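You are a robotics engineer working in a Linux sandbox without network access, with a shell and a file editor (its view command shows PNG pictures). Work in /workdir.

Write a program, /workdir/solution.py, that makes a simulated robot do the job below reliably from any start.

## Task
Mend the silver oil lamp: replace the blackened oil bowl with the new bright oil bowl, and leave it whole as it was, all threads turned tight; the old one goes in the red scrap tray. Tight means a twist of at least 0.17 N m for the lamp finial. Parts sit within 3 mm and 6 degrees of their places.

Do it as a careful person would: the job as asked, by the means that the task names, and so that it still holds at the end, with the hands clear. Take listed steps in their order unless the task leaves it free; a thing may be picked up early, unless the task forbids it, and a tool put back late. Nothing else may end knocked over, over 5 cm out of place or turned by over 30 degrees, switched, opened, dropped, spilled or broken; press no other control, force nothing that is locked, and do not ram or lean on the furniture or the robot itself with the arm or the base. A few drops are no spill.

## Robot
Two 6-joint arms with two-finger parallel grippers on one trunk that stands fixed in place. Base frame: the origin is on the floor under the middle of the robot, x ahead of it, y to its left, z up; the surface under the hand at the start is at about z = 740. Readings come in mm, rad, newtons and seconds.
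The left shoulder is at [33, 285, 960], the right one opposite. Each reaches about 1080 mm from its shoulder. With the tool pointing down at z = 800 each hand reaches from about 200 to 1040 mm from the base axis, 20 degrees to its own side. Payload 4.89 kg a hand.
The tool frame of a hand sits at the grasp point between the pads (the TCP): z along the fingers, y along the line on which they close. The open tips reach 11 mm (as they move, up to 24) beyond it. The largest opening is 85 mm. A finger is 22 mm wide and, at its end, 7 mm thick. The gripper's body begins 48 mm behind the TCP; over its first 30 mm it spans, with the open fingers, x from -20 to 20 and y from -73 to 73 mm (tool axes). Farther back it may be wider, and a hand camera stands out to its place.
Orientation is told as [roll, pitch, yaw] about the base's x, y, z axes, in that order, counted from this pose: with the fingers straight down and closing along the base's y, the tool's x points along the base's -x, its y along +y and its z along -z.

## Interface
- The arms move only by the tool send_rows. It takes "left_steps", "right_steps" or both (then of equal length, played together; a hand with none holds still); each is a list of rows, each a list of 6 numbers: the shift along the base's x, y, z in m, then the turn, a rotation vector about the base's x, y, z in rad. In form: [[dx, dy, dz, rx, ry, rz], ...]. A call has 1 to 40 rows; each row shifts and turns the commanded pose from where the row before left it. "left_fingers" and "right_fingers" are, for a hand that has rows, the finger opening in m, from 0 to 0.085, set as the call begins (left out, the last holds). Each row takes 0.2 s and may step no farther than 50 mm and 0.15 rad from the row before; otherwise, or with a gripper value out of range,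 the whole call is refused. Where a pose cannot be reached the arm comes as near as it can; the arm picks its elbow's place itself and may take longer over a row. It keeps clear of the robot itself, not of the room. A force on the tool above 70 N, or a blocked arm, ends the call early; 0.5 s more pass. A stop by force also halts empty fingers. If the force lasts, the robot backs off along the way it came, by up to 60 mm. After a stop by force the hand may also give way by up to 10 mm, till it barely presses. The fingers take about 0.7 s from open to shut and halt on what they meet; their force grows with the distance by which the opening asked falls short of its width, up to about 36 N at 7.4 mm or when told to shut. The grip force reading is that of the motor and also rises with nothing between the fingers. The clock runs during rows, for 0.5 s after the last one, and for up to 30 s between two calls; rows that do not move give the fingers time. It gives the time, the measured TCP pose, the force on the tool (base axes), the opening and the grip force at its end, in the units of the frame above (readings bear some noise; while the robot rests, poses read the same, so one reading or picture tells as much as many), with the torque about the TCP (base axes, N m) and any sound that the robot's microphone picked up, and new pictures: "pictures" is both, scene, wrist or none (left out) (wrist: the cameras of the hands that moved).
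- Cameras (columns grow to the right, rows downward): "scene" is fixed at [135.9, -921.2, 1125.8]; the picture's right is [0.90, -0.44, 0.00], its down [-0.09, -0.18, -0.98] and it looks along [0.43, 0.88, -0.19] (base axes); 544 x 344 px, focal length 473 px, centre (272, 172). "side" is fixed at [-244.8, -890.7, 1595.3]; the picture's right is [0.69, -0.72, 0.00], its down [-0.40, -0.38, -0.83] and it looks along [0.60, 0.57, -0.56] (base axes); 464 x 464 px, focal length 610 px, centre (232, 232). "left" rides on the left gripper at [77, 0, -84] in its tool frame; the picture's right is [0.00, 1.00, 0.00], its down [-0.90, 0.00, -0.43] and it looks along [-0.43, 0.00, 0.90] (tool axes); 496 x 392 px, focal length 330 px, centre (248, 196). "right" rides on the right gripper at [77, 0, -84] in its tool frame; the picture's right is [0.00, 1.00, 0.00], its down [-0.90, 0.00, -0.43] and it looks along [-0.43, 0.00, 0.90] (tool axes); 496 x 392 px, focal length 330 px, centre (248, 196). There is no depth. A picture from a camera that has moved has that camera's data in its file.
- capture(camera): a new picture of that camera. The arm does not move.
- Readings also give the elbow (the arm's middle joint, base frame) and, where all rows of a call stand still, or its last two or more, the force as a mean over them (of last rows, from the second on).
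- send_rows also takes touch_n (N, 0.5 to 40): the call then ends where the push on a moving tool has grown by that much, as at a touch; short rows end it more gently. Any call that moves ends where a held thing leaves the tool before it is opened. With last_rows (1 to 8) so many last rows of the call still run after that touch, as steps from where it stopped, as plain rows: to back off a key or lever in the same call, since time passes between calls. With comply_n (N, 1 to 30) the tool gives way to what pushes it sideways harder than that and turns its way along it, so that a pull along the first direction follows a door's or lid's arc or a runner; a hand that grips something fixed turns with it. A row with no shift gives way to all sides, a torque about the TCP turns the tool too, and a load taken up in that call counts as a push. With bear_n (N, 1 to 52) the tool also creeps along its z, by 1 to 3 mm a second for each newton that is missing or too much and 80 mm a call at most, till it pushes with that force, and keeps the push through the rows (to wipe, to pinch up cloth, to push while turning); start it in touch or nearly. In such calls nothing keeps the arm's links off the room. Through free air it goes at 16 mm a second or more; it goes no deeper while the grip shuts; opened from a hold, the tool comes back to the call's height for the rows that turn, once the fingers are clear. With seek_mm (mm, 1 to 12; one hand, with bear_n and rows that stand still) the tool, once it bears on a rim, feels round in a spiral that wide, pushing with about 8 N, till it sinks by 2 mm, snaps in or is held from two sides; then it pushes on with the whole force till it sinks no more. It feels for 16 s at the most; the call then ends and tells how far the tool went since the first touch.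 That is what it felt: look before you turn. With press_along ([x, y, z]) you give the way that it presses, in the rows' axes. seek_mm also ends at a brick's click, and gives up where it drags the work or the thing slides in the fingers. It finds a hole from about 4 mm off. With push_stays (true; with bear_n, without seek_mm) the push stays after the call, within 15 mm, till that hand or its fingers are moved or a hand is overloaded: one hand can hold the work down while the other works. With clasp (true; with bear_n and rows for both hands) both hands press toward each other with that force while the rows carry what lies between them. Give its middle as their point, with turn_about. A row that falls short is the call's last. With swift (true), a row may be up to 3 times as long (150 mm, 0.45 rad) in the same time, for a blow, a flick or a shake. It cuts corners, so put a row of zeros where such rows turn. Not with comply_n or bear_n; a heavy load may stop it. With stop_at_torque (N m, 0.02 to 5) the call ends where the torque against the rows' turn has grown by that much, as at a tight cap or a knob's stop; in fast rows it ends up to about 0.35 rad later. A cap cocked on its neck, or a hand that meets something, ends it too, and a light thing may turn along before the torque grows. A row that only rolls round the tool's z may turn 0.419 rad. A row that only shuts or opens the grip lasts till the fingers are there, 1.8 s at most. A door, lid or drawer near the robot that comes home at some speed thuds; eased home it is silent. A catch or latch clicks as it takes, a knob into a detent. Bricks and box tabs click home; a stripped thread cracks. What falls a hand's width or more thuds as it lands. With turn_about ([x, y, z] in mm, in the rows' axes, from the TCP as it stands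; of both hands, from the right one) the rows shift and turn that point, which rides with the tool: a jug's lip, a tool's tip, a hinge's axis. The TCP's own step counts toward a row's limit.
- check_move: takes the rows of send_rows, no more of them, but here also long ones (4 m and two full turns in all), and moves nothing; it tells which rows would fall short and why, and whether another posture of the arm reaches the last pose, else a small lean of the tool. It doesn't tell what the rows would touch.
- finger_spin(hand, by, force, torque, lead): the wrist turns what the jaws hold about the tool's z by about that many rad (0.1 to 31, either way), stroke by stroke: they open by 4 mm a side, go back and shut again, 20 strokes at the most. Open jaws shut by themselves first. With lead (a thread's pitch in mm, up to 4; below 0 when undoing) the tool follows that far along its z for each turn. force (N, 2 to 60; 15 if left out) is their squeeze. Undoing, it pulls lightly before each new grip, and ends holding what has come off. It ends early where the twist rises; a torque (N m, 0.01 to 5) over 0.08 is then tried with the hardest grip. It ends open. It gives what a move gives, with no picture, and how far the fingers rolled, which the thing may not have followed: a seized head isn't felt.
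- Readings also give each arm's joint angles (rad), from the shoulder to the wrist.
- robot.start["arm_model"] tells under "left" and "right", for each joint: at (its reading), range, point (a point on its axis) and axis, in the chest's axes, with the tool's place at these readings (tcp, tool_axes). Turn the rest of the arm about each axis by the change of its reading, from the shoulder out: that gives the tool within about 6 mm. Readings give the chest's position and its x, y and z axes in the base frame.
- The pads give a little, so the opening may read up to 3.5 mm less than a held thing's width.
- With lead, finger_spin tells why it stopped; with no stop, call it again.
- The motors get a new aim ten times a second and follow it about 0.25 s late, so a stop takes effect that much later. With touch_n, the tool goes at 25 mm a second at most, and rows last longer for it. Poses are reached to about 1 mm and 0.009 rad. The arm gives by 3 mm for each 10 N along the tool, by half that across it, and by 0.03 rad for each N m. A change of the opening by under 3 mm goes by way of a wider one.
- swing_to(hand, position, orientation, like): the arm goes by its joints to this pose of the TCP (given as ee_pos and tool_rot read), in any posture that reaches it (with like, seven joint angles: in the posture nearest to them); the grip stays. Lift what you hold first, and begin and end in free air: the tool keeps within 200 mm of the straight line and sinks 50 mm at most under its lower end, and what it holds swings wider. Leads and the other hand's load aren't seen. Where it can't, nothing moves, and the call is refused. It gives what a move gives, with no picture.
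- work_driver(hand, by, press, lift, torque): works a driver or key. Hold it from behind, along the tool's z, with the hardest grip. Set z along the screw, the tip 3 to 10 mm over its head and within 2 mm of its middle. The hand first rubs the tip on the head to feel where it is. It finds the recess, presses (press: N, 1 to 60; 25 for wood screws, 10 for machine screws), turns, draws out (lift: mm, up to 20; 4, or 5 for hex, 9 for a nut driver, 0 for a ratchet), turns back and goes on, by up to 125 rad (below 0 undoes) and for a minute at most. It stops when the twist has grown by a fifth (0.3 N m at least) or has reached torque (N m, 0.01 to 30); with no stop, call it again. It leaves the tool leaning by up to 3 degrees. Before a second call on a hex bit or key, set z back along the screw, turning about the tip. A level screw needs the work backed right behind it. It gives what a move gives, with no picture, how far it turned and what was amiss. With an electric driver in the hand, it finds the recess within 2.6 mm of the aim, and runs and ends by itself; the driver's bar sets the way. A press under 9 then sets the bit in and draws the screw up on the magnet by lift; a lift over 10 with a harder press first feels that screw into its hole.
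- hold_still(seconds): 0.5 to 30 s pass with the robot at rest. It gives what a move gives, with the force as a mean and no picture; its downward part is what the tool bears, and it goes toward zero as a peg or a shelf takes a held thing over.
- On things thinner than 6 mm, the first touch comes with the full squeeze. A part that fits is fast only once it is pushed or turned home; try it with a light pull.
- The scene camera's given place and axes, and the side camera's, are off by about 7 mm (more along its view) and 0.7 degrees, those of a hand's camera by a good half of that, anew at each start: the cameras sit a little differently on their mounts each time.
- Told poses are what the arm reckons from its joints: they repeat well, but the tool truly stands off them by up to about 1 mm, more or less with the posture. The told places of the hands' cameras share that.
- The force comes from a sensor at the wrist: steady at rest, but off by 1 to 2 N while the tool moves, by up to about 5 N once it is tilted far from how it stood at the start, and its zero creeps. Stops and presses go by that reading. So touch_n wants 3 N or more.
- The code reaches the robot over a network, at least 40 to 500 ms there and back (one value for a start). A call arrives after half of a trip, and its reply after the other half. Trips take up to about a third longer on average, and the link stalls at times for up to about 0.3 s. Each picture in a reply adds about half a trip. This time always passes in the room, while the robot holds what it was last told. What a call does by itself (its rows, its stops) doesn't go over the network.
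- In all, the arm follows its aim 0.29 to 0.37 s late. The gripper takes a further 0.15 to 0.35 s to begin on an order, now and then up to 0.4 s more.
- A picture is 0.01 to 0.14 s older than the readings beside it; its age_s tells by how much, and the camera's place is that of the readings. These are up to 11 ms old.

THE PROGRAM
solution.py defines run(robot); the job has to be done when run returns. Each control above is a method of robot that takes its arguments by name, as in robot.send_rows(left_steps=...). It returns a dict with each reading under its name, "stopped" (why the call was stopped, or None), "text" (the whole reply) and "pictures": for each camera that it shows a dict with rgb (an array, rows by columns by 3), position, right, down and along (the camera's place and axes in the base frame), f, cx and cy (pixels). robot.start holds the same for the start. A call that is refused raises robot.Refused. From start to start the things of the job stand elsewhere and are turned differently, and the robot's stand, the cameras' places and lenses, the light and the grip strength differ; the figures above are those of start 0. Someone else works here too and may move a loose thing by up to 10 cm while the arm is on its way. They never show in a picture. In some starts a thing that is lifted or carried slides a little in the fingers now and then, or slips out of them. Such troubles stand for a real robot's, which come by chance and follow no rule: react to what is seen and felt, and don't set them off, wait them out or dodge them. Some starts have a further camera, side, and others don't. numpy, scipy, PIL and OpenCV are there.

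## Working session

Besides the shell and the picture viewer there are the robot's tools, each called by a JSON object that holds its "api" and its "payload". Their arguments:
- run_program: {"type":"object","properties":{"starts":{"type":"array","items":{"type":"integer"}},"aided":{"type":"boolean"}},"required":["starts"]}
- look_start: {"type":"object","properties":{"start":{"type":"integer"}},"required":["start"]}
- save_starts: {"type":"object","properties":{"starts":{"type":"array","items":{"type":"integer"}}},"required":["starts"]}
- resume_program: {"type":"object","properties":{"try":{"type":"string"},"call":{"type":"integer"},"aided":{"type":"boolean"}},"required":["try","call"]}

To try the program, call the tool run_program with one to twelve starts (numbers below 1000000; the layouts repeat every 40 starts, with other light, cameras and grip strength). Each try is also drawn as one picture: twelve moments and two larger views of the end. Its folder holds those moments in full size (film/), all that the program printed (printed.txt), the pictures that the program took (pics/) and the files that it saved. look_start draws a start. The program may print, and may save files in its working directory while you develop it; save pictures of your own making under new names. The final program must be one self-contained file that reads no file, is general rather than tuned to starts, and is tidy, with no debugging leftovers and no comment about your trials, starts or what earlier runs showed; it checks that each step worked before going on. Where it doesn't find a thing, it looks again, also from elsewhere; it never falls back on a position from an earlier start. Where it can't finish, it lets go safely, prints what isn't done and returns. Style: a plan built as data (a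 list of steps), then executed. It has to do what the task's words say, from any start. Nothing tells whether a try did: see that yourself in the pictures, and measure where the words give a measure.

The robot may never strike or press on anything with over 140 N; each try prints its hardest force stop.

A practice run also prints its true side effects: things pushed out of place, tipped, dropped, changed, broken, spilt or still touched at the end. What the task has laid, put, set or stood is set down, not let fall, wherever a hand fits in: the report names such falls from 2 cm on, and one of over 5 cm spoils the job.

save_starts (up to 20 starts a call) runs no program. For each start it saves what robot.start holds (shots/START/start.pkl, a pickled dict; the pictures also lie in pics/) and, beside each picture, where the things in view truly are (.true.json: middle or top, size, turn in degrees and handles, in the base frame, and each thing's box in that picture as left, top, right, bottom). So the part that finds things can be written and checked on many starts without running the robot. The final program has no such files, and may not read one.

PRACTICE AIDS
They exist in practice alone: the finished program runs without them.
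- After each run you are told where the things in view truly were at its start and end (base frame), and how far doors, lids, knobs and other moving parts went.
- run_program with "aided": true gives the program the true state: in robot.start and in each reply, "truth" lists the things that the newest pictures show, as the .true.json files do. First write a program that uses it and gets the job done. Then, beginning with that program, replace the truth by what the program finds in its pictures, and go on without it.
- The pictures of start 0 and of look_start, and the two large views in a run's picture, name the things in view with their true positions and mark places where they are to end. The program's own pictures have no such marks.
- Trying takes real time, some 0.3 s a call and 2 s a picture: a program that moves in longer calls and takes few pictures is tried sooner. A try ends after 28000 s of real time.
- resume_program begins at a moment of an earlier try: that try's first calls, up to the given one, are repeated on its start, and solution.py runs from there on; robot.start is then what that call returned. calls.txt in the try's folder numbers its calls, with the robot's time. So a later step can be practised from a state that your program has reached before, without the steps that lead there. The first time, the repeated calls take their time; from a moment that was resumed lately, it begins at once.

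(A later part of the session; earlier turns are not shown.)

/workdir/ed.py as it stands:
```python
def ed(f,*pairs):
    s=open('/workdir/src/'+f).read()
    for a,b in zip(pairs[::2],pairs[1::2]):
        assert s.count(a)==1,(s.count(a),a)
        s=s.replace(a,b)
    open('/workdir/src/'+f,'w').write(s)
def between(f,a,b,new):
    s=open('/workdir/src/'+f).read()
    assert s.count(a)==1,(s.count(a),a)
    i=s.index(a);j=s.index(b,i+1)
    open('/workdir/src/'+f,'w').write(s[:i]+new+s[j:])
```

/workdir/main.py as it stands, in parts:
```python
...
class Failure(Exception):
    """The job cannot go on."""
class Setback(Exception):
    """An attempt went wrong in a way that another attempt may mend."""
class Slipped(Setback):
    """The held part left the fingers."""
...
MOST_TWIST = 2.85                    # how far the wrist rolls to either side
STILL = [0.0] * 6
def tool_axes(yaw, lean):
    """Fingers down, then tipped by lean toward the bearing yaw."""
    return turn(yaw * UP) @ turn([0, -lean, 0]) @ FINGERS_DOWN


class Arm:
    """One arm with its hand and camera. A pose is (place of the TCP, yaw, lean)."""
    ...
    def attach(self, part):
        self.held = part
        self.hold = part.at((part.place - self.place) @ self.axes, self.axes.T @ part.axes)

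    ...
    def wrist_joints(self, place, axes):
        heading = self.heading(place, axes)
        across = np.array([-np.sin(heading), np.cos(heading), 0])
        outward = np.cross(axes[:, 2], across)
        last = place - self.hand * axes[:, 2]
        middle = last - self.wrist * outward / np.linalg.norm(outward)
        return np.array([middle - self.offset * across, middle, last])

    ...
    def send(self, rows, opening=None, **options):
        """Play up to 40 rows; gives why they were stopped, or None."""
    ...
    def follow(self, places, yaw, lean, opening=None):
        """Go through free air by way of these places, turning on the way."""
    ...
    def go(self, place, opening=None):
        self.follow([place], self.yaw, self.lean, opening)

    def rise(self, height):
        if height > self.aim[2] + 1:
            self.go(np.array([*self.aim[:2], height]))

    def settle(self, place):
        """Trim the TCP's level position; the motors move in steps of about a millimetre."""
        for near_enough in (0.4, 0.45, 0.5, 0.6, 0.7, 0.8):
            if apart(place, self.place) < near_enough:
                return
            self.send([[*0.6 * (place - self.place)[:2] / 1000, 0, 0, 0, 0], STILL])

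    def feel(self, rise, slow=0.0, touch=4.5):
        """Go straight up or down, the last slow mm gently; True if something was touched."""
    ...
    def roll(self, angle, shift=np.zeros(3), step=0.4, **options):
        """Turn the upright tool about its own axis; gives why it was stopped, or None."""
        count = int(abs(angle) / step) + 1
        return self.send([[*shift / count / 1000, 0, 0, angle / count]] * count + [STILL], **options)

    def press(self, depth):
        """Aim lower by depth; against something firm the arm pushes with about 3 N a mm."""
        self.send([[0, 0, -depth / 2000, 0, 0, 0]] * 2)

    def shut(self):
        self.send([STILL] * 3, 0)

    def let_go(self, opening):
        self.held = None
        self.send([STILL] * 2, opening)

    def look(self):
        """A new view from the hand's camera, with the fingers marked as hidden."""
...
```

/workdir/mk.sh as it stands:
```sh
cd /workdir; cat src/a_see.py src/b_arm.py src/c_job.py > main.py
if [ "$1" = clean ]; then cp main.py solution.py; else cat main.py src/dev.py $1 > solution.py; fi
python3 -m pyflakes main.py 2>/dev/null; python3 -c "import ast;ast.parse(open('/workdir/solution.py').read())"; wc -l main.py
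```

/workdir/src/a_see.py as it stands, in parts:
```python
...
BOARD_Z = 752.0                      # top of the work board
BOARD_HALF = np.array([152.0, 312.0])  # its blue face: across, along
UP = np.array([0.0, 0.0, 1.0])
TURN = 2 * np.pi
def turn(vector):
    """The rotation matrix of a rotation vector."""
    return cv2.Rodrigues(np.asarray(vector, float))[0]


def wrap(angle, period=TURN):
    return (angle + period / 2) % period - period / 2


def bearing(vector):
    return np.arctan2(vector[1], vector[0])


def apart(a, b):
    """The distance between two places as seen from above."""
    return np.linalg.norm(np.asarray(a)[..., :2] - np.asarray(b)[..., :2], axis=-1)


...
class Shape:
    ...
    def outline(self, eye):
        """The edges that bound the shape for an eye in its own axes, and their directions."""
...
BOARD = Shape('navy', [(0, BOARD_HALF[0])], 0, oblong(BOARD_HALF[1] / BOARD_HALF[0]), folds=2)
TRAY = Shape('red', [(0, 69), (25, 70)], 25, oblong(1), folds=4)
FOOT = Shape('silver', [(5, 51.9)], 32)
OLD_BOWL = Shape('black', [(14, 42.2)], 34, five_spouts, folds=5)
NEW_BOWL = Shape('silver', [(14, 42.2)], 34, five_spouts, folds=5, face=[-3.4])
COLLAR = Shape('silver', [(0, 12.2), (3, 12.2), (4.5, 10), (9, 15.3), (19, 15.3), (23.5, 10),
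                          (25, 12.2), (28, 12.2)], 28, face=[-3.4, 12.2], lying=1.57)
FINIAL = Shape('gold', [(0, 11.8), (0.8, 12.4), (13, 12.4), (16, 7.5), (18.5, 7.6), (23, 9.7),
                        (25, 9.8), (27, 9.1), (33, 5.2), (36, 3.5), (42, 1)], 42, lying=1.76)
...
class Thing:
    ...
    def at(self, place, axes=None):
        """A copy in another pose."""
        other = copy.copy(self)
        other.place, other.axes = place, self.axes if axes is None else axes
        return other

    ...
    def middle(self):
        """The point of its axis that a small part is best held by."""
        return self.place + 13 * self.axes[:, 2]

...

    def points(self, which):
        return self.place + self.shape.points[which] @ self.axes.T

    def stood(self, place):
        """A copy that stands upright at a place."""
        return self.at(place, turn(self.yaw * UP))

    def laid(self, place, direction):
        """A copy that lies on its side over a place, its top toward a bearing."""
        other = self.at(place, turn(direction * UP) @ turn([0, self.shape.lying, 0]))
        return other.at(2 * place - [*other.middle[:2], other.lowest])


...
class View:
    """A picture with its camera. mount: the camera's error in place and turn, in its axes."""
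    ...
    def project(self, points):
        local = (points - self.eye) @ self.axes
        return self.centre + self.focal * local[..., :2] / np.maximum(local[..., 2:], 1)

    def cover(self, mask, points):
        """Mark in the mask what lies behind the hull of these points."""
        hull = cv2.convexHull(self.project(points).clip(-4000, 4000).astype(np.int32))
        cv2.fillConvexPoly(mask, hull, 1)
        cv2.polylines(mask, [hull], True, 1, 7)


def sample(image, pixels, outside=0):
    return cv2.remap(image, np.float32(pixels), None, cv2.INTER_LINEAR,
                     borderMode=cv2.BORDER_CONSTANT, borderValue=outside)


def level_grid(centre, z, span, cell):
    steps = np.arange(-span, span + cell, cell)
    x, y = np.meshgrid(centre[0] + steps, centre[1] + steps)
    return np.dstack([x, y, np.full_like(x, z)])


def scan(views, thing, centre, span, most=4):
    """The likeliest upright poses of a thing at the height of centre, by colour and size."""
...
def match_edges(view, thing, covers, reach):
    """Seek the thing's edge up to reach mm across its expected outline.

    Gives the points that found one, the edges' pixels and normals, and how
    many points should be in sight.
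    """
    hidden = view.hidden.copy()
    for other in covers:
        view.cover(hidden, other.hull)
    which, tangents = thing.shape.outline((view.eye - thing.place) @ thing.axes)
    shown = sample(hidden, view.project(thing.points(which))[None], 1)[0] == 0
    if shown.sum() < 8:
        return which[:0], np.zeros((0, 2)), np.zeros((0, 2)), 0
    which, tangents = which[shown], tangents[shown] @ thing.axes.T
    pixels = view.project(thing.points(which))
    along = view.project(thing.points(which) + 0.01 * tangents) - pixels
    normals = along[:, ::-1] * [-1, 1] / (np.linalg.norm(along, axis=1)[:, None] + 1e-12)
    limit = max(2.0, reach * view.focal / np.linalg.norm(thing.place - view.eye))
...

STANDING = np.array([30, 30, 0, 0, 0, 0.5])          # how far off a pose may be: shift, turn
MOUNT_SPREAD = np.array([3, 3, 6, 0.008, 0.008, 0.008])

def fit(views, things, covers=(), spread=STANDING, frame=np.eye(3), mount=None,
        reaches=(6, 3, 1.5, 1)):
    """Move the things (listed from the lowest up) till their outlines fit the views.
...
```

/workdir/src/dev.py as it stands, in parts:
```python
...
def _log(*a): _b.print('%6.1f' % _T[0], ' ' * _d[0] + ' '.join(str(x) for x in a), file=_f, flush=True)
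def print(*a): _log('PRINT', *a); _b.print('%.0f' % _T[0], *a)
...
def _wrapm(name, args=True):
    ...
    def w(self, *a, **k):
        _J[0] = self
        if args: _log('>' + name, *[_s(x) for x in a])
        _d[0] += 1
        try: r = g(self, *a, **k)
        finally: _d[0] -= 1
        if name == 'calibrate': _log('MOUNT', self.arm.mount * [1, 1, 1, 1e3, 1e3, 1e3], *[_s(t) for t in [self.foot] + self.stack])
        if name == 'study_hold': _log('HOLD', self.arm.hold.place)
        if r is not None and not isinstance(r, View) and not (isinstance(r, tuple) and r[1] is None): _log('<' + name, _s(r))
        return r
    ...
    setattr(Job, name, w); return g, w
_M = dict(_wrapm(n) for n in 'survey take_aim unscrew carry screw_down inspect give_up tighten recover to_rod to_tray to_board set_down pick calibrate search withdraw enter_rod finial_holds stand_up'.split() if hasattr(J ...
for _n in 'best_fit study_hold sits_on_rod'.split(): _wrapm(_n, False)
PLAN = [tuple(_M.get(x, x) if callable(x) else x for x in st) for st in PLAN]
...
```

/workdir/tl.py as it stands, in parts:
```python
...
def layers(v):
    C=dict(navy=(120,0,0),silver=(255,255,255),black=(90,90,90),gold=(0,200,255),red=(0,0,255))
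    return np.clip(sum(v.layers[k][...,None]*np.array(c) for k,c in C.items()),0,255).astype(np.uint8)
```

```bash
cd /workdir && cp -r src src_bak1 && cat > src/c_job.py <<'EOF'


# ------------------------------------------------------------------- the job

BOWL_SEAT, COLLAR_SEAT, FINIAL_SEAT = BOARD_Z + 114, BOARD_Z + 148, BOARD_Z + 176
THREAD_START = BOARD_Z + 182         # where the loose finial rests on the rod
ROD_TOP = BOARD_Z + 187
PITCH = 1.0
TRAY_FLOOR, TRAY_HALF = BOARD_Z + 4, 68.0
HOVER = BOARD_Z + 105                # of the TCP: clear of all that lies on the board
OVER_LAMP = BOARD_Z + 252            # of the TCP: clear of the whole lamp
AT_FINIAL = FINIAL_SEAT + 27         # of the TCP: the finger tips just clear of the collar
MOST_LEAN = (-0.8, 0.6)              # of a hand near the board: with its camera high, and low
TIGHT = 0.25                         # N m: the 0.17 that is asked, and room for the sensor's error
SEEN = 0.4                           # the share of its outline by which a thing counts as seen
ATTEMPTS = 10

# Balls round the fingers, the gripper's body and the camera: tool frame x, y, z and radius.
HAND_BALLS = np.array([[0, 28, 8, 13], [0, -28, 8, 13], [0, 42, -35, 22], [0, -42, -35, 22],
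                       [0, 42, -70, 26], [0, -42, -70, 26], [0, 0, -110, 40], [0, 0, -170, 45],
                       [80, 0, -92, 30], [50, 0, -115, 25]], float)


@dataclass(eq=False)
class Part(Thing):
    seat: float = 0.0                # the height of its underside on the lamp
    tips: float = 2.0                # the height of the gripping finger tips over its underside
    width: float = 0.0               # what the fingers read when they hold it

    @property
    def opening(self):
        return self.width + 14

    def grip_place(self, yaw=0.0, lean=0.0):
        """Where the TCP is when the middle of the pads, 12.5 mm before it, is on the part."""
        height = self.lowest + self.tips + 10 * np.cos(lean) + 11 * abs(np.sin(lean))
        return np.array([*self.middle[:2], height]) - 12.5 * tool_axes(yaw, lean)[:, 2]


class Job:
    def __init__(self, robot):
        self.start = robot.start
        self.arms = [Arm(robot, 'left'), Arm(robot, 'right')]
        self.arm = None
        self.board = Thing('work board', BOARD)
        self.foot = Thing('lamp', FOOT)
        self.tray = Thing('scrap tray', TRAY)
        self.old_bowl = Part('blackened bowl', OLD_BOWL, seat=BOWL_SEAT, tips=9.5, width=23.6)
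        self.new_bowl = Part('bright bowl', NEW_BOWL, seat=BOWL_SEAT, tips=9.5, width=23.6)
        self.collar = Part('collar', COLLAR, seat=COLLAR_SEAT, width=30.8)
        self.finial = Part('finial', FINIAL, seat=THREAD_START, width=24.6)
        self.stack = []                  # the parts on the rod, from the lowest up
        self.seat_yaws = {}              # how the part on each seat was turned at first

    # What is where.

    def known(self):
        things = (self.foot, self.tray, self.old_bowl, self.new_bowl, self.collar, self.finial)
        return [thing for thing in things if thing.place is not None]

    def on_axis(self, height):
        return np.array([*self.foot.place[:2] + self.arm.slant * (height - BOARD_Z), height])

    def floor(self, place):
        """The point of the board or of the tray's floor under a place."""
        in_tray = self.tray.place is not None and self.from_tray_wall(place) < 0
        return np.array([*place[:2], TRAY_FLOOR if in_tray else BOARD_Z])

    def from_tray_wall(self, places):
        """The distance from the tray's wall, below 0 inside it."""
        return abs(self.tray.local(places)[..., :2]).max(-1) - TRAY_HALF

    def covers(self, guess):
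        """The things that may hide a thing if it stands as guessed."""
        others = [t for t in self.known() if t.name != guess.name]
        if guess.shape is FOOT:
            others = [t.at(np.array([*guess.place[:2], t.place[2]])) if t in self.stack else t
                      for t in others]
        return [t for t in others if t.place[2] > guess.place[2] + 2]

    def best_fit(self, view, guesses, **options):
        """The fitted guess that shows best in a view, after the share of its outline found."""
        fits = [fit([view], [guess], self.covers(guess), **options) for guess in guesses]
        return max(((shares[0], things[0]) for things, shares, _ in fits),
                   key=lambda pair: pair[0], default=(0, None))

    def spot(self, thing, view, centre=None, span=130):
        """Seek a thing in a view, at its last place and round centre; note where it is."""
        share, found = self.best_fit(view, [thing] if centre is None else [])
        if share < 0.75:
            centre = np.array([*thing.place[:2], BOARD_Z]) if centre is None else centre
            guesses = [guess for guess in scan([view], thing, centre, span)
                       if (abs(self.board.local(guess.place)[:2]) < BOARD_HALF + 90).all()]
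            if isinstance(thing, Part) and centre[2] < HOVER:
                guesses = [guess.at(self.floor(guess.place)) for guess in guesses]
            share, found = self.best_fit(view, guesses + [found] * bool(found))
            if share < 0.75 and thing.shape.lying:
                fallen = self.best_fit(view, [guess.laid(guess.place, direction)
                                              for guess in guesses
                                              for direction in np.arange(12) * TURN / 12])
                if fallen[0] > max(share, SEEN) + 0.15:
                    share, found = fallen
        if share >= SEEN:
            self.note(thing, found)
        return share >= SEEN

    def note(self, thing, found):
        thing.place, thing.axes = found.place, found.axes
        if thing is self.foot:
            for part in self.stack:
                part.place = self.on_axis(part.place[2])

    def viewpoint(self, arm, point, swing=0.0):
        """A pose from which the arm's camera overlooks the point, after how awkward it is."""
        angle = 0.09 if arm.held else 0.24
        sight = np.array([-np.sin(angle), 0, np.cos(angle)])
        options = []
        for distance, lean, aside in itertools.product((540, 470, 400), np.arange(0, 0.7, 0.1),
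                                                       np.arange(-1.5, 1.6, 0.25)):
            yaw = self.board.yaw + aside
            axes = tool_axes(yaw, lean)
            place = point - axes @ (distance * sight + arm.eye)
            if place[2] > OVER_LAMP + 40 and arm.reaches(place, axes, 15):
                cost = 2 * lean + abs(aside - swing) + (540 - distance) / 150
                options.append((cost, (place, yaw, lean)))
        return min(options, key=lambda option: option[0], default=(np.inf, None))

    def overviews(self, *points):
        """Views from high up: of the given points, then of the whole board from several sides."""
        points += tuple(self.board.place + s * self.board.axes[:, 1] for s in (0, 180, -180))
        for swing, point in itertools.product((0.0, 0.75, -0.75), points):
            _, pose = self.viewpoint(self.arm, np.array([*point[:2], BOARD_Z]), swing)
            if pose:
                self.travel(*pose, opening=None if self.arm.held else 85)
                yield self.arm.look()

    def search(self, thing):
        """Find a thing that is not where it was."""
        if not any(self.spot(thing, view, self.board.place, 400)
                   for view in self.overviews(thing.place)):
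            raise Failure(f'the {thing.name} is nowhere to be seen')

    def study_hold(self, view):
        """See whether the held part has slid down or swung in the fingers; False if unseen."""
        arm, part = self.arm, self.arm.held
        guesses = [part.at(part.place - drop * UP) for drop in (0, 6, 12, 18)]
        share, found = self.best_fit(view, guesses, spread=SLID)
        swung = self.best_fit(view, guesses, spread=SWUNG, frame=arm.axes)
        if swung[0] > share + 0.25:
            share, found = swung
        if share >= SEEN:
            self.note(part, found)
            arm.attach(part)
        return share >= SEEN

    # Getting about.

    def gaps(self, arm, place, axes, handled=()):
        """The gap between the hand in this pose and each thing but the handled ones."""
        centres = np.vstack([place + HAND_BALLS[:, :3] @ axes.T, arm.wrist_joints(place, axes)])
        radii = np.array([*HAND_BALLS[:, 3], 55, 55, 55])
        posts = [(t.middle, t.shape.radius, t.place[2], t.place[2] + t.shape.top)
                 for t in self.known() if t not in (*handled, arm.held, self.tray)]
        if self.foot.place is not None and self.foot not in handled:
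            posts.append((self.foot.place, 16, BOARD_Z, ROD_TOP))
        z = centres[:, 2]
        gaps = [np.maximum.reduce([apart(centres, middle) - radius, low - z, z - high])
                for middle, radius, low, high in posts]
        away, along, height = self.board.local(centres).T
        if self.tray.place is not None:
            gaps.append(np.maximum(abs(self.from_tray_wall(centres)), height - TRAY.top))
        leaflet = 0.87 * (BOARD_HALF[0] + 35 - away) + 0.5 * height
        heaps = 0.7 * (BOARD_HALF[1] - abs(along) + np.maximum(height - 40, 20))
        gaps += [np.maximum(leaflet, height - 255), np.maximum(heaps, height - 140)]
        return (gaps - radii).min(1)

    def travel(self, place, yaw, lean=0.0, opening=None):
        """Take the hand to a pose, as high as the things on the way ask."""
        arm = self.arm
        heading = arm.heading(place, tool_axes(yaw, lean))
        yaw = heading + wrap(yaw - heading)
        way = np.linspace(arm.aim, place, int(apart(arm.aim, place) / 15) + 2)
        turns = [tool_axes(*pair) for pair in np.linspace((arm.yaw, arm.lean), (yaw, lean), 7)]
        for point in way:
            near_lamp = arm.held and apart(point, self.foot.place) < 115
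            point[2] = max(point[2], OVER_LAMP if near_lamp else HOVER)
            while (point[2] < OVER_LAMP + 40
                   and min(self.gaps(arm, point, axes).min() for axes in turns) < 12):
                point[2] += 8
        heights = ndimage.maximum_filter1d(way[:, 2], 3)
        way[:, 2] = np.minimum(np.maximum.accumulate(heights),
                               np.maximum.accumulate(heights[::-1])[::-1])
        arm.follow([*way, place], yaw, lean, opening)

    def withdraw(self, arm):
        """Take a hand up and out to its own side."""
        side = np.sign(arm.base[1])
        rest = np.array([arm.base[0] + 380, arm.base[1] + side * 200, BOARD_Z + 400])
        inward = (arm.base - arm.aim) * [1, 1, 0]
        if arm.aim[2] < OVER_LAMP + 80:
            self.arm = arm
            place = np.array([*arm.aim[:2], OVER_LAMP + 90])
            while not arm.reaches(place, spare=15):
                place += 0.03 * inward
            self.travel(place, arm.heading(place))
        arm.follow([rest], arm.heading(rest), 0.0)

    def use(self, arm):
        """Work with this arm from now on, the other one out of its way."""
        if arm is not self.arm:
            self.withdraw(next(other for other in self.arms if other is not arm))
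            self.arm = arm

    def stance(self, arm, part, lean, handled):
        """The best yaw for gripping a part where it is, after how awkward that is."""
        heading = arm.heading(part.place)
        yaws = heading + np.arange(-2.4, 2.5, 0.3)
        if part.lies:                    # across it, and leaning in from the side of its top
            sides = [0.0] * (lean <= 0) + [np.pi] * (lean >= 0)
            yaws = bearing(part.axes[:, 2]) + np.array(sides)
        top = OVER_LAMP if self.foot in handled else HOVER
        options = [(np.inf, heading)]
        for yaw in yaws:
            place, axes = part.grip_place(yaw, lean), tool_axes(yaw, lean)
            above, twist = np.array([*place[:2], top]), abs(wrap(yaw - arm.heading(place, axes)))
            if twist < MOST_TWIST and arm.reaches(place, axes) and arm.reaches(above, axes):
                gaps = np.minimum(*(self.gaps(arm, p, axes, handled) for p in (place, above)))
                cramped = np.sum(np.maximum(25 - gaps, 0) ** 2) / 10
                options.append((cramped + 3 * twist, yaw))
        return min(options)

    def calibrate(self):
        """Learn how the working hand's camera is mounted, from views round the lamp's axis."""
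        arm = self.arm
        marks = [self.foot] + [part for part in self.stack if part is not self.collar]
        covers = [self.collar] * (self.collar in self.stack)
        low = self.stack[-1].grip_place()[2] + 8 if self.stack else AT_FINIAL
        high = next((z for z in OVER_LAMP + np.array([60, 40, 20]) if arm.reaches(self.on_axis(z))),
                    OVER_LAMP)
        views = []
        for height, twist in ((high, -1.3), (high, 1.8), (low, np.pi - MOST_TWIST),
                              (low, -MOST_TWIST)):
            yaw = arm.heading(self.foot.place) + twist
            if views:
                arm.roll(yaw - arm.yaw)
                arm.go(self.on_axis(arm.aim[2]))
                if arm.feel(height - arm.aim[2]):
                    raise Setback('the hand touched something over the lamp')
                view, before = arm.look(), self.foot.place
                if not self.spot(self.foot, view) or apart(before, self.foot.place) > 25:
                    raise Setback('the lamp is not where it was')
            else:
                view = self.hover(self.foot, height, yaw, opening=60)
            views.append(view)
            fitted, shares, arm.mount = fit(views, marks, covers, mount=arm.mount,
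                                            reaches=(12, 7, 4, 2, 1, 1))
            for mark, found in zip(marks, fitted):
                self.note(mark, found)
        if min(shares) < SEEN:
            arm.mount = np.zeros(6)
            raise Setback('the views of the lamp do not agree')
        if self.finial in marks:
            arm.slant = 0.7 * (self.finial.place - self.foot.place)[:2] / (ROD_TOP - BOARD_Z)
        arm.calibrated = True

    def hover(self, thing, height, yaw, lean=0.0, opening=None):
        """Go over a thing, and after it if it has moved; gives a view that shows it."""
        for _ in range(3):
            before = copy.copy(thing)
            back = tool_axes(yaw, lean)[:2, 2] * (height - BOARD_Z - 25) / np.cos(lean)
            self.travel(np.array([*thing.middle[:2] - back, height]), yaw, lean, opening)
            view = self.arm.look()
            seen = self.spot(thing, view)
            if not seen:
                self.search(thing)
            if apart(before.place, thing.place) > 30 or before.lies != thing.lies:
                raise Setback(f'the {thing.name} is not as it was last seen')
            if seen and apart(before.place, thing.place) < 15:
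                return view
        raise Setback(f'the {thing.name} does not show from close by')

    # Handling the parts.

    def choose_grip(self, part, goal):
        """The arm, yaw and lean for gripping a part that also suit its goal, if it has one."""
        handled = [self.foot, *self.stack] if part in self.stack else [part]
        leans = {lean: 100 * lean for lean in (0.0, 0.2, 0.35, 0.45, 0.55, 0.6)}
        if part.lies:
            leans = {0.0: 100, **dict.fromkeys(MOST_LEAN, 0)}
        options = []
        for arm, (lean, dislike) in itertools.product(self.arms, leans.items()):
            cost, yaw = self.stance(arm, part, lean, handled)
            if goal is not None:
                cost += min(1000, self.stance(arm, part.at(goal), lean, [part])[0])
            options.append((cost + dislike + 15 * (arm is not self.arm), (arm, yaw, lean)))
        cost, grip = min(options, key=lambda option: option[0])
        if cost == np.inf:
            raise Failure(f'the {part.name} is out of reach')
        return grip

    def pick(self, part, goal=None):
        """Grip a part where it is."""
        arm, yaw, lean = self.choose_grip(part, goal)
        self.use(arm)
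        if not arm.calibrated:
            self.calibrate()
        on_rod = part in self.stack
        if on_rod:
            view = self.hover(self.foot, OVER_LAMP, yaw, opening=part.opening)
            if not self.sits_on_rod(part, view):
                self.seek_fallen(part)
                raise Setback(f'the {part.name} is not on the rod')
            self.seat_yaws.setdefault(part.seat, part.yaw)
        else:
            before = part.yaw
            self.hover(part, HOVER, yaw, lean, part.opening)
            swing = wrap(part.yaw - before) * part.lies
            if abs(swing) > 0.3:
                raise Setback(f'the {part.name} has rolled on')
            yaw += swing
        place = part.grip_place(yaw, lean)
        arm.follow([np.array([*place[:2], arm.aim[2]])], yaw, lean)
        if arm.feel(place[2] - arm.aim[2], slow=6):
            if arm.place[2] > place[2] + 5:
                raise Setback(f'the fingers met something on the way to the {part.name}')
            arm.press(-2.5)
        mark, before = self.foot if on_rod and not lean else part, part.place
        if not self.spot(mark, arm.look()) or apart(before, part.place) > 5:
            raise Setback(f'the {part.name} is not between the fingers')
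        arm.settle(part.grip_place(yaw, lean))
        self.close_on(part)

    def close_on(self, part):
        """Shut the fingers on a part, and note how it sits between them."""
        arm = self.arm
        arm.shut()
        width = arm.width
        if abs(width - part.width) > 3:
            arm.let_go(part.opening)
            if width < 10 and part in self.stack:
                self.seek_fallen(part)
            raise Setback(f'the fingers did not close on the {part.name}')
        if part not in self.stack:
            share, found = self.best_fit(arm.look(), [part])
            if share >= SEEN:
                self.note(part, found)
        across = arm.axes[:, 1]
        part.place = part.place - across * ((part.place - arm.place) @ across)
        arm.attach(part)

    def slide_along_rod(self, height, slow=0.0):
        """Move the held part along the rod till its underside is at height; ease it if it binds."""
        arm, part = self.arm, self.arm.held
        for _ in range(6):
            if not arm.feel(height - part.place[2] - slow / 2, slow):
                return
            if abs(height - part.place[2]) > 2.5:
                self.study_hold(arm.look())
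            if abs(height - part.place[2]) <= 2.5:
                return
            arm.settle(arm.place + self.on_axis(part.place[2]) - part.place)
            arm.send([[*np.clip(0.25 * arm.force[:2], -1, 1) / 1000, 0, 0, 0, 0]])
        raise Slipped(f'the {part.name} goes no farther along the rod')

    def lift(self):
        arm, part = self.arm, self.arm.held
        if part in self.stack:
            self.slide_along_rod(ROD_TOP + 28)
            self.stack.remove(part)
        else:
            arm.rise(HOVER)

    def set_down(self, place):
        """Lower the held part onto a place till it touches, let go, and see that it is there."""
        arm, part = self.arm, self.arm.held
        arm.go(arm.aim + (place - part.place) * [1, 1, 0])
        for _ in range(3):
            touched = arm.feel(place[2] - 8 - part.lowest, slow=16, touch=3.5)
            if touched and part.lowest < place[2] + 5:
                break
        if not touched or part.lowest > place[2] + 18:
            raise Setback(f'the {part.name} did not come to rest where it should')
        arm.let_go(part.opening)
        if not part.lies:
            self.note(part, part.stood(self.floor(part.place)))
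        arm.go(arm.aim - arm.aim_axes[:, 2] * (HOVER - arm.aim[2]) / np.cos(arm.lean))
        if not self.spot(part, arm.look()):
            raise Slipped(f'the {part.name} is not where it was put')

    def free_place(self, part, taken):
        """A roomy place on the board near the lamp that the working arm reaches well."""
        places = level_grid(self.board.place, BOARD_Z, 350, 10).reshape(-1, 3)
        margin = (BOARD_HALF - abs(self.board.local(places)[:, :2])).min(1) - part.shape.radius
        others = [(t.place, t.shape.radius) for t in self.known() if t is not part]
        room = np.min([apart(places, middle) - radius
                       for middle, radius in others + [(place, 0) for place in taken]], axis=0)
        merit = (np.minimum(np.minimum(room - part.shape.radius, 2 * margin), 85)
                 - 0.08 * apart(places, self.foot.place) - 0.04 * apart(places, self.arm.base))
        for place in places[np.argsort(-merit)][:np.sum(margin > 15) // 2]:
            if self.arm.reaches(np.array([*place[:2], HOVER]), spare=25):
                return place
        raise Failure(f'there is no room on the board for the {part.name}')

    def upright_lean(self):
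        """The hand's lean at which the held part stands up when it is let go, else none."""
        x, _, z = self.arm.hold.axes[:, 2]
        wanted = np.arctan2(-x, -z)
        lean = np.clip(wanted, *MOST_LEAN)
        return float(lean) if abs(wanted - lean) < 0.5 and abs(lean) > 0.02 else 0.0

    def to_board(self):
        arm, part = self.arm, self.arm.held
        taken = []
        for _ in range(8):
            place, lean = self.free_place(part, taken), self.upright_lean()
            cost, yaw = self.stance(arm, part.stood(place), lean, [part])
            if cost > 60:
                taken.append(place)
                continue
            back = tool_axes(yaw, lean) @ [part.shape.radius - 12, 0, -80]
            self.travel(np.array([*(place + back)[:2], HOVER + 10]), yaw, lean)
            view = arm.look()
            self.study_hold(view)
            view.cover(view.hidden, part.hull)
            patch = level_grid(place, BOARD_Z, part.shape.radius + 20, 2)
            strange = sample((1 - view.layers['navy']) * (1 - view.hidden), view.project(patch))
            strange = ndimage.binary_opening(strange > 0.8, iterations=3)
            if not strange.any() and abs(self.upright_lean() - lean) < 0.15:
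                return self.set_down(place)
            taken += list(patch[strange][::10])
        raise Failure(f'no clear place was found for the {part.name}')

    def to_tray(self):
        arm, part, lean = self.arm, self.arm.held, self.upright_lean()
        cost, yaw = self.stance(arm, part.stood(self.tray.place), lean, [part])
        if cost == np.inf:
            self.to_board()
            raise Setback('the tray is out of reach with this grip')
        self.study_hold(self.hover(self.tray, HOVER, yaw, lean))
        self.set_down(self.floor(self.tray.place))
        if self.from_tray_wall(part.place) > -40:
            raise Setback(f'the {part.name} is not in the tray')

    def to_rod(self):
        arm, part = self.arm, self.arm.held
        if part not in self.stack and not any(self.enter_rod() for _ in range(3)):
            self.to_board()
            raise Setback(f'the {part.name} needs a new grip')
        if part is self.finial:
            return
        if abs(self.yaw_on_rod(part) - arm.yaw) > 0.04:
            self.slide_along_rod(part.seat + 6)
            arm.roll(self.yaw_on_rod(part) - arm.yaw, step=0.1)
        self.slide_along_rod(part.seat, slow=12)
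        arm.let_go(part.opening)
        self.note(part, part.stood(self.on_axis(part.seat)))
        arm.rise(OVER_LAMP)
        if not self.sits_on_rod(part, arm.look()):
            raise Slipped(f'the {part.name} does not show on its seat')

    def yaw_on_rod(self, part):
        """The hand's yaw that turns the held part as the one on its seat was turned at first."""
        heading = self.arm.heading(self.foot.place)
        if part is self.finial:
            return heading + MOST_TWIST
        period = TURN / max(part.shape.folds, 1)
        twist = self.arm.yaw + wrap(self.seat_yaws[part.seat] - part.yaw, period) - heading
        if part not in self.stack:
            twist = wrap(twist, period)
        return heading + np.clip(twist, -MOST_TWIST, MOST_TWIST)

    def held_upright(self):
        arm = self.arm
        return (arm.hold.axes[2, 2] < -np.cos(0.08) and abs(arm.width - arm.held.width) < 2
                and arm.reaches(self.on_axis(OVER_LAMP)))

    def enter_rod(self):
        """Lower the held part's bore over the rod's tip, feeling for it if need be."""
        arm, part = self.arm, self.arm.held
        if not (self.held_upright()
                and self.study_hold(self.hover(self.foot, OVER_LAMP, self.yaw_on_rod(part)))
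                and self.held_upright()):
            return False
        arm.go(arm.aim + (self.on_axis(ROD_TOP) - part.place) * [1, 1, 0])
        if not arm.feel(ROD_TOP + 4 - part.place[2], touch=3.5):
            arm.settle(arm.place + self.on_axis(ROD_TOP) - part.place)
            arm.feel(-13, slow=13, touch=3.5)
            if part.place[2] > ROD_TOP - 2.5:
                arm.send([STILL] * 3, bear_n=6, seek_mm=4)
        if part.place[2] > ROD_TOP - 2.5:
            arm.rise(OVER_LAMP)
            return False
        self.stack.append(part)
        return True

    def sits_on_rod(self, part, view):
        """Whether the view shows the part on the rod. The collar is lost against the bowl."""
        if part is self.collar:
            return True
        share, found = self.best_fit(view, [part] + scan([view], part, part.place, 70, 1))
        if share < SEEN or apart(found.place, part.place) > 4:
            return False
        part.axes = found.axes
        return True

    def recover(self, part):
        """Note where a part that got away must be: over the lamp it drops onto its seat."""
        self.arm.let_go(part.opening)
        if apart(part.place, self.foot.place) > 10:
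            return self.seek_fallen(part)
        self.note(part, part.stood(self.on_axis(part.seat)))
        if part not in self.stack:
            self.stack.append(part)

    def seek_fallen(self, part):
        if part in self.stack:
            self.stack.remove(part)
            self.arm.rise(OVER_LAMP)
        self.note(part, part.stood(self.floor(part.place)))
        self.arm.rise(HOVER)
        if not self.spot(part, self.arm.look()):
            self.search(part)

    # The finial's thread.

    def grip_finial(self, twist):
        """Centre the open hand on the lamp's axis with the wrist rolled by twist, and shut it."""
        arm, finial = self.arm, self.finial
        yaw = arm.heading(self.foot.place) + twist
        if apart(arm.place, self.foot.place) > 4 or abs(arm.aim[2] - AT_FINIAL) > 8:
            self.hover(self.foot, OVER_LAMP, yaw, opening=finial.opening)
            arm.go(self.on_axis(OVER_LAMP))
            if arm.feel(AT_FINIAL - arm.aim[2]):
                raise Setback('the fingers met something on the way to the finial')
        arm.roll(yaw - arm.yaw, (AT_FINIAL - arm.aim[2]) * UP)
        if not self.spot(self.foot, arm.look()) or apart(arm.place, self.foot.place) > 6:
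            raise Setback('the lamp is not under the hand')
        arm.settle(finial.place)
        self.close_on(finial)

    def twist_finial(self, angle, step, **options):
        """Turn the held finial along its thread, pressing so that the lamp stands firm.

        Gives how far it was turned.
        """
        arm, before = self.arm, self.arm.yaw
        arm.press(2.5)
        stopped = arm.roll(angle, angle / TURN * PITCH * UP, step, **options)
        if not stopped:
            arm.press(-2.5)
        return arm.yaw - before

    def release_finial(self, height):
        self.arm.let_go(self.finial.opening)
        self.note(self.finial, self.finial.stood(self.on_axis(height)))

    def finial_holds(self):
        """Try the held finial with a light pull."""
        before = self.arm.aim
        holds = self.arm.feel(3.5, slow=3.5, touch=4) or self.arm.force[2] < -4.5
        self.arm.go(before)
        return holds

    def tighten(self):
        """Turn the finial on in small steps; True once it resists with the wanted twist."""
        arm, height = self.arm, self.finial.place[2]
        arm.follow([arm.aim], arm.yaw, 0.0)
        self.grip_finial(1.2)
        arm.press(3.5)
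        twists = []
        while len(twists) < 30 and np.mean(twists[-2:] or 0) < TIGHT - 0.015:
            arm.roll(-0.07)
            twists.append(arm.torque)
            if len(twists) > 7 and max(twists) < 0.08:
                break
        arm.press(-3.5)
        tight = max(twists) > TIGHT - 0.02
        self.release_finial(FINIAL_SEAT if tight else height)
        return tight

    # The steps of the plan.

    def survey(self):
        """Find the board, the lamp with its old bowl, the new bowl and the tray."""
        views = [View(picture) for picture in self.start['pictures'].values()]
        boards = scan(views, self.board, np.array([650, 0, BOARD_Z]), 750, 1)
        if not boards:
            raise Failure('the work board is nowhere to be seen')
        self.board.place, outward = boards[0].place, bearing(boards[0].place)
        self.board.axes = turn((outward + wrap(boards[0].yaw - outward, np.pi)) * UP)
        self.use(min(self.arms, key=lambda arm: self.viewpoint(arm, self.board.place)[0]
                     + apart(arm.base, self.board.place) / 1000))
        wanted = {self.old_bowl: BOWL_SEAT, self.new_bowl: BOARD_Z, self.tray: BOARD_Z}
        for view in self.overviews():
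            wanted = {thing: z for thing, z in wanted.items()
                      if not self.spot(thing, view, np.array([*self.board.place[:2], z]), 400)}
            if not wanted:
                break
        else:
            raise Failure(f'the {next(iter(wanted)).name} is nowhere to be seen')
        self.foot.place = np.array([*self.old_bowl.place[:2], BOARD_Z])
        self.collar.place, self.finial.place = self.on_axis(COLLAR_SEAT), self.on_axis(FINIAL_SEAT)
        self.stack = [self.old_bowl, self.collar, self.finial]

    def take_aim(self):
        """Bring the nearer hand to the lamp and measure both lamp and camera."""
        at_ease = self.arm.reaches(self.on_axis(OVER_LAMP), spare=100)
        self.use(min(self.arms, key=lambda arm: apart(arm.base, self.foot.place)
                     - 100 * (arm is self.arm and at_ease)))
        self.calibrate()

    def unscrew(self):
        """Turn the finial back, stroke by stroke, till it is free in the fingers."""
        for _ in range(14):
            height = self.finial.place[2]
            self.grip_finial(-MOST_TWIST)
            turned = self.twist_finial(2 * MOST_TWIST, 0.2 if height == FINIAL_SEAT else 0.4)
            height += turned / TURN * PITCH
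            if height > THREAD_START and not self.finial_holds():
                return
            self.release_finial(min(height, THREAD_START))
        raise Failure('the finial does not come off')

    def carry(self, name, deliver):
        """Pick a part up, unless it is in hand, and deliver it."""
        part = getattr(self, name)
        try:
            if self.arm.held is not part:
                self.pick(part, self.tray.place if deliver is Job.to_tray else None)
            if deliver is not Job.to_rod or part not in self.stack:
                self.lift()
            deliver(self)
        except Slipped:
            self.recover(part)
            raise
        if part.lies:
            raise Setback(f'the {part.name} lies on its side')

    def screw_down(self):
        """Run the finial down its thread till it begins to bite, then tighten it."""
        height = THREAD_START if self.arm.held else self.finial.place[2]
        for _ in range(14):
            if not self.arm.held:
                self.grip_finial(MOST_TWIST)
            step = 0.15 if height < FINIAL_SEAT + 1.4 else 0.3
            turned = self.twist_finial(-2 * MOST_TWIST, step, stop_at_torque=0.1)
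            height = max(FINIAL_SEAT, height + turned / TURN * PITCH)
            self.release_finial(height)
            if turned > 0.1 - 2 * MOST_TWIST and self.tighten():
                return
        raise Failure('the finial does not get tight')

    def inspect(self):
        """Look the lamp over, and take the hand away."""
        view = self.hover(self.foot, OVER_LAMP, self.arm.yaw, opening=60)
        for part in self.stack:
            if not self.sits_on_rod(part, view):
                raise Failure(f'the {part.name} does not sit in its place')
        self.withdraw(self.arm)

    def give_up(self):
        """Put down what is held and take the hand away."""
        arm = self.arm
        if arm is None:
            return
        if arm.held and arm.held not in self.stack:
            self.to_board()
        arm.let_go(50)
        self.withdraw(arm)


PLAN = [
    ('find the lamp, the bright bowl and the scrap tray', Job.survey),
    ('measure the lamp from close by', Job.take_aim),
    ('unscrew the finial', Job.unscrew),
    ('stand the finial on the board', Job.carry, 'finial', Job.to_board),
    ('stand the collar on the board', Job.carry, 'collar', Job.to_board),
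    ('lay the blackened bowl in the scrap tray', Job.carry, 'old_bowl', Job.to_tray),
    ('put the bright bowl on the rod', Job.carry, 'new_bowl', Job.to_rod),
    ('put the collar back on the rod', Job.carry, 'collar', Job.to_rod),
    ('put the finial back on the rod', Job.carry, 'finial', Job.to_rod),
    ('screw the finial tight', Job.screw_down),
    ('check the lamp and take the hands away', Job.inspect),
]


def perform(job, action, arguments):
    for _ in range(ATTEMPTS):
        try:
            return action(job, *arguments)
        except Setback as setback:
            reason = str(setback)
            print(f'Setback: {reason}.')
    raise Failure(reason)


def run(robot):
    job = Job(robot)
    for index, (_, action, *arguments) in enumerate(PLAN):
        try:
            perform(job, action, arguments)
        except (Failure, robot.Refused) as failure:
            print(f'Stopped: {failure}.')
            print('Not done: ' + '; '.join(step[0] for step in PLAN[index:]) + '.')
            try:
                job.give_up()
            except (Failure, Setback, robot.Refused) as trouble:
                print(f'The hand could not be cleared: {trouble}.')
            return
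    print('The lamp is mended and the blackened bowl is in the scrap tray.')
EOF
python3 - <<'EOF'
from ed import *
ed('a_see.py',
'''        return self.place + 13 * self.axes[:, 2]''','''        return self.place + 15 * self.axes[:, 2]''',
'''    def points(self, which):''','''    def local(self, places):
        return (places - self.place) @ self.axes

    def points(self, which):''',
'''outline((view.eye - thing.place) @ thing.axes)''','''outline(thing.local(view.eye))''',
'''STANDING = np.array([30, 30, 0, 0, 0, 0.5])          # how far off a pose may be: shift, turn
''','''# How far off a pose may be, in shift and turn.
STANDING = np.array([30, 30, 0, 0, 0, 0.5])
SLID = np.array([0, 0, 10, 0, 0, 0.1])
SWUNG = np.array([6, 1, 6, 0, 0.3, 0.1])
''')
ed('dev.py',"sits_on_rod'.split()","sits_on_rod'.split()", "finial_holds stand_up'","finial_holds seek_fallen'",
"        if name == 'study_hold': _log('HOLD', self.arm.hold.place)","        if name in ('study_hold', 'pick'): _log('HOLD', self.arm.held.name, self.arm.hold.place, 100 * self.arm.hold.axes[:, 2])")
EOF
sh mk.sh; cat t_smoke.py
```

```text
1233 main.py
import pickle,numpy as np,time
import main as M
class Rb:
    class Refused(Exception): pass
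    def __init__(s,n): s.start=pickle.load(open(f'shots/{n}/start.pkl','rb'))
for n in (0,9):
    j=M.Job(Rb(n));a=j.arms[0];print(a.base,a.offset,a.stretch,a.wrist,a.hand,a.yaw,a.lean,a.heading(a.place))
    a.aim_axes=M.tool_axes(.3,.2);print(a.yaw,a.lean,a.aim_axes[:,2])
    views=[M.View(p) for p in j.start['pictures'].values()]
    j.note_board(M.scan(views,j.board,np.array([650,0,752.]),750,1)[0])
    t=time.time();print([j.viewpoint(a,j.board.place) for a in j.arms],time.time()-t)
```

```bash
cd /workdir && python3 - <<'EOF'
from ed import *
ed('c_job.py',
'''            view = self.hover(self.foot, OVER_LAMP, yaw, opening=part.opening)
            if not self.sits_on_rod(part, view):
                self.seek_fallen(part)
                raise Setback(f'the {part.name} is not on the rod')
''','''            self.sits_on_rod(part, self.hover(self.foot, OVER_LAMP, yaw, opening=part.opening))
''',
'''        if not self.sits_on_rod(part, arm.look()):
            raise Slipped(f'the {part.name} does not show on its seat')
''','''        if part.shape.folds and self.sits_on_rod(part, arm.look()):
            if abs(self.yaw_on_rod(part) - arm.yaw) > 0.06:
                raise Setback(f'the {part.name} is not turned as the old one was')
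''')
EOF
sh mk.sh
```

```text
1231 main.py
```

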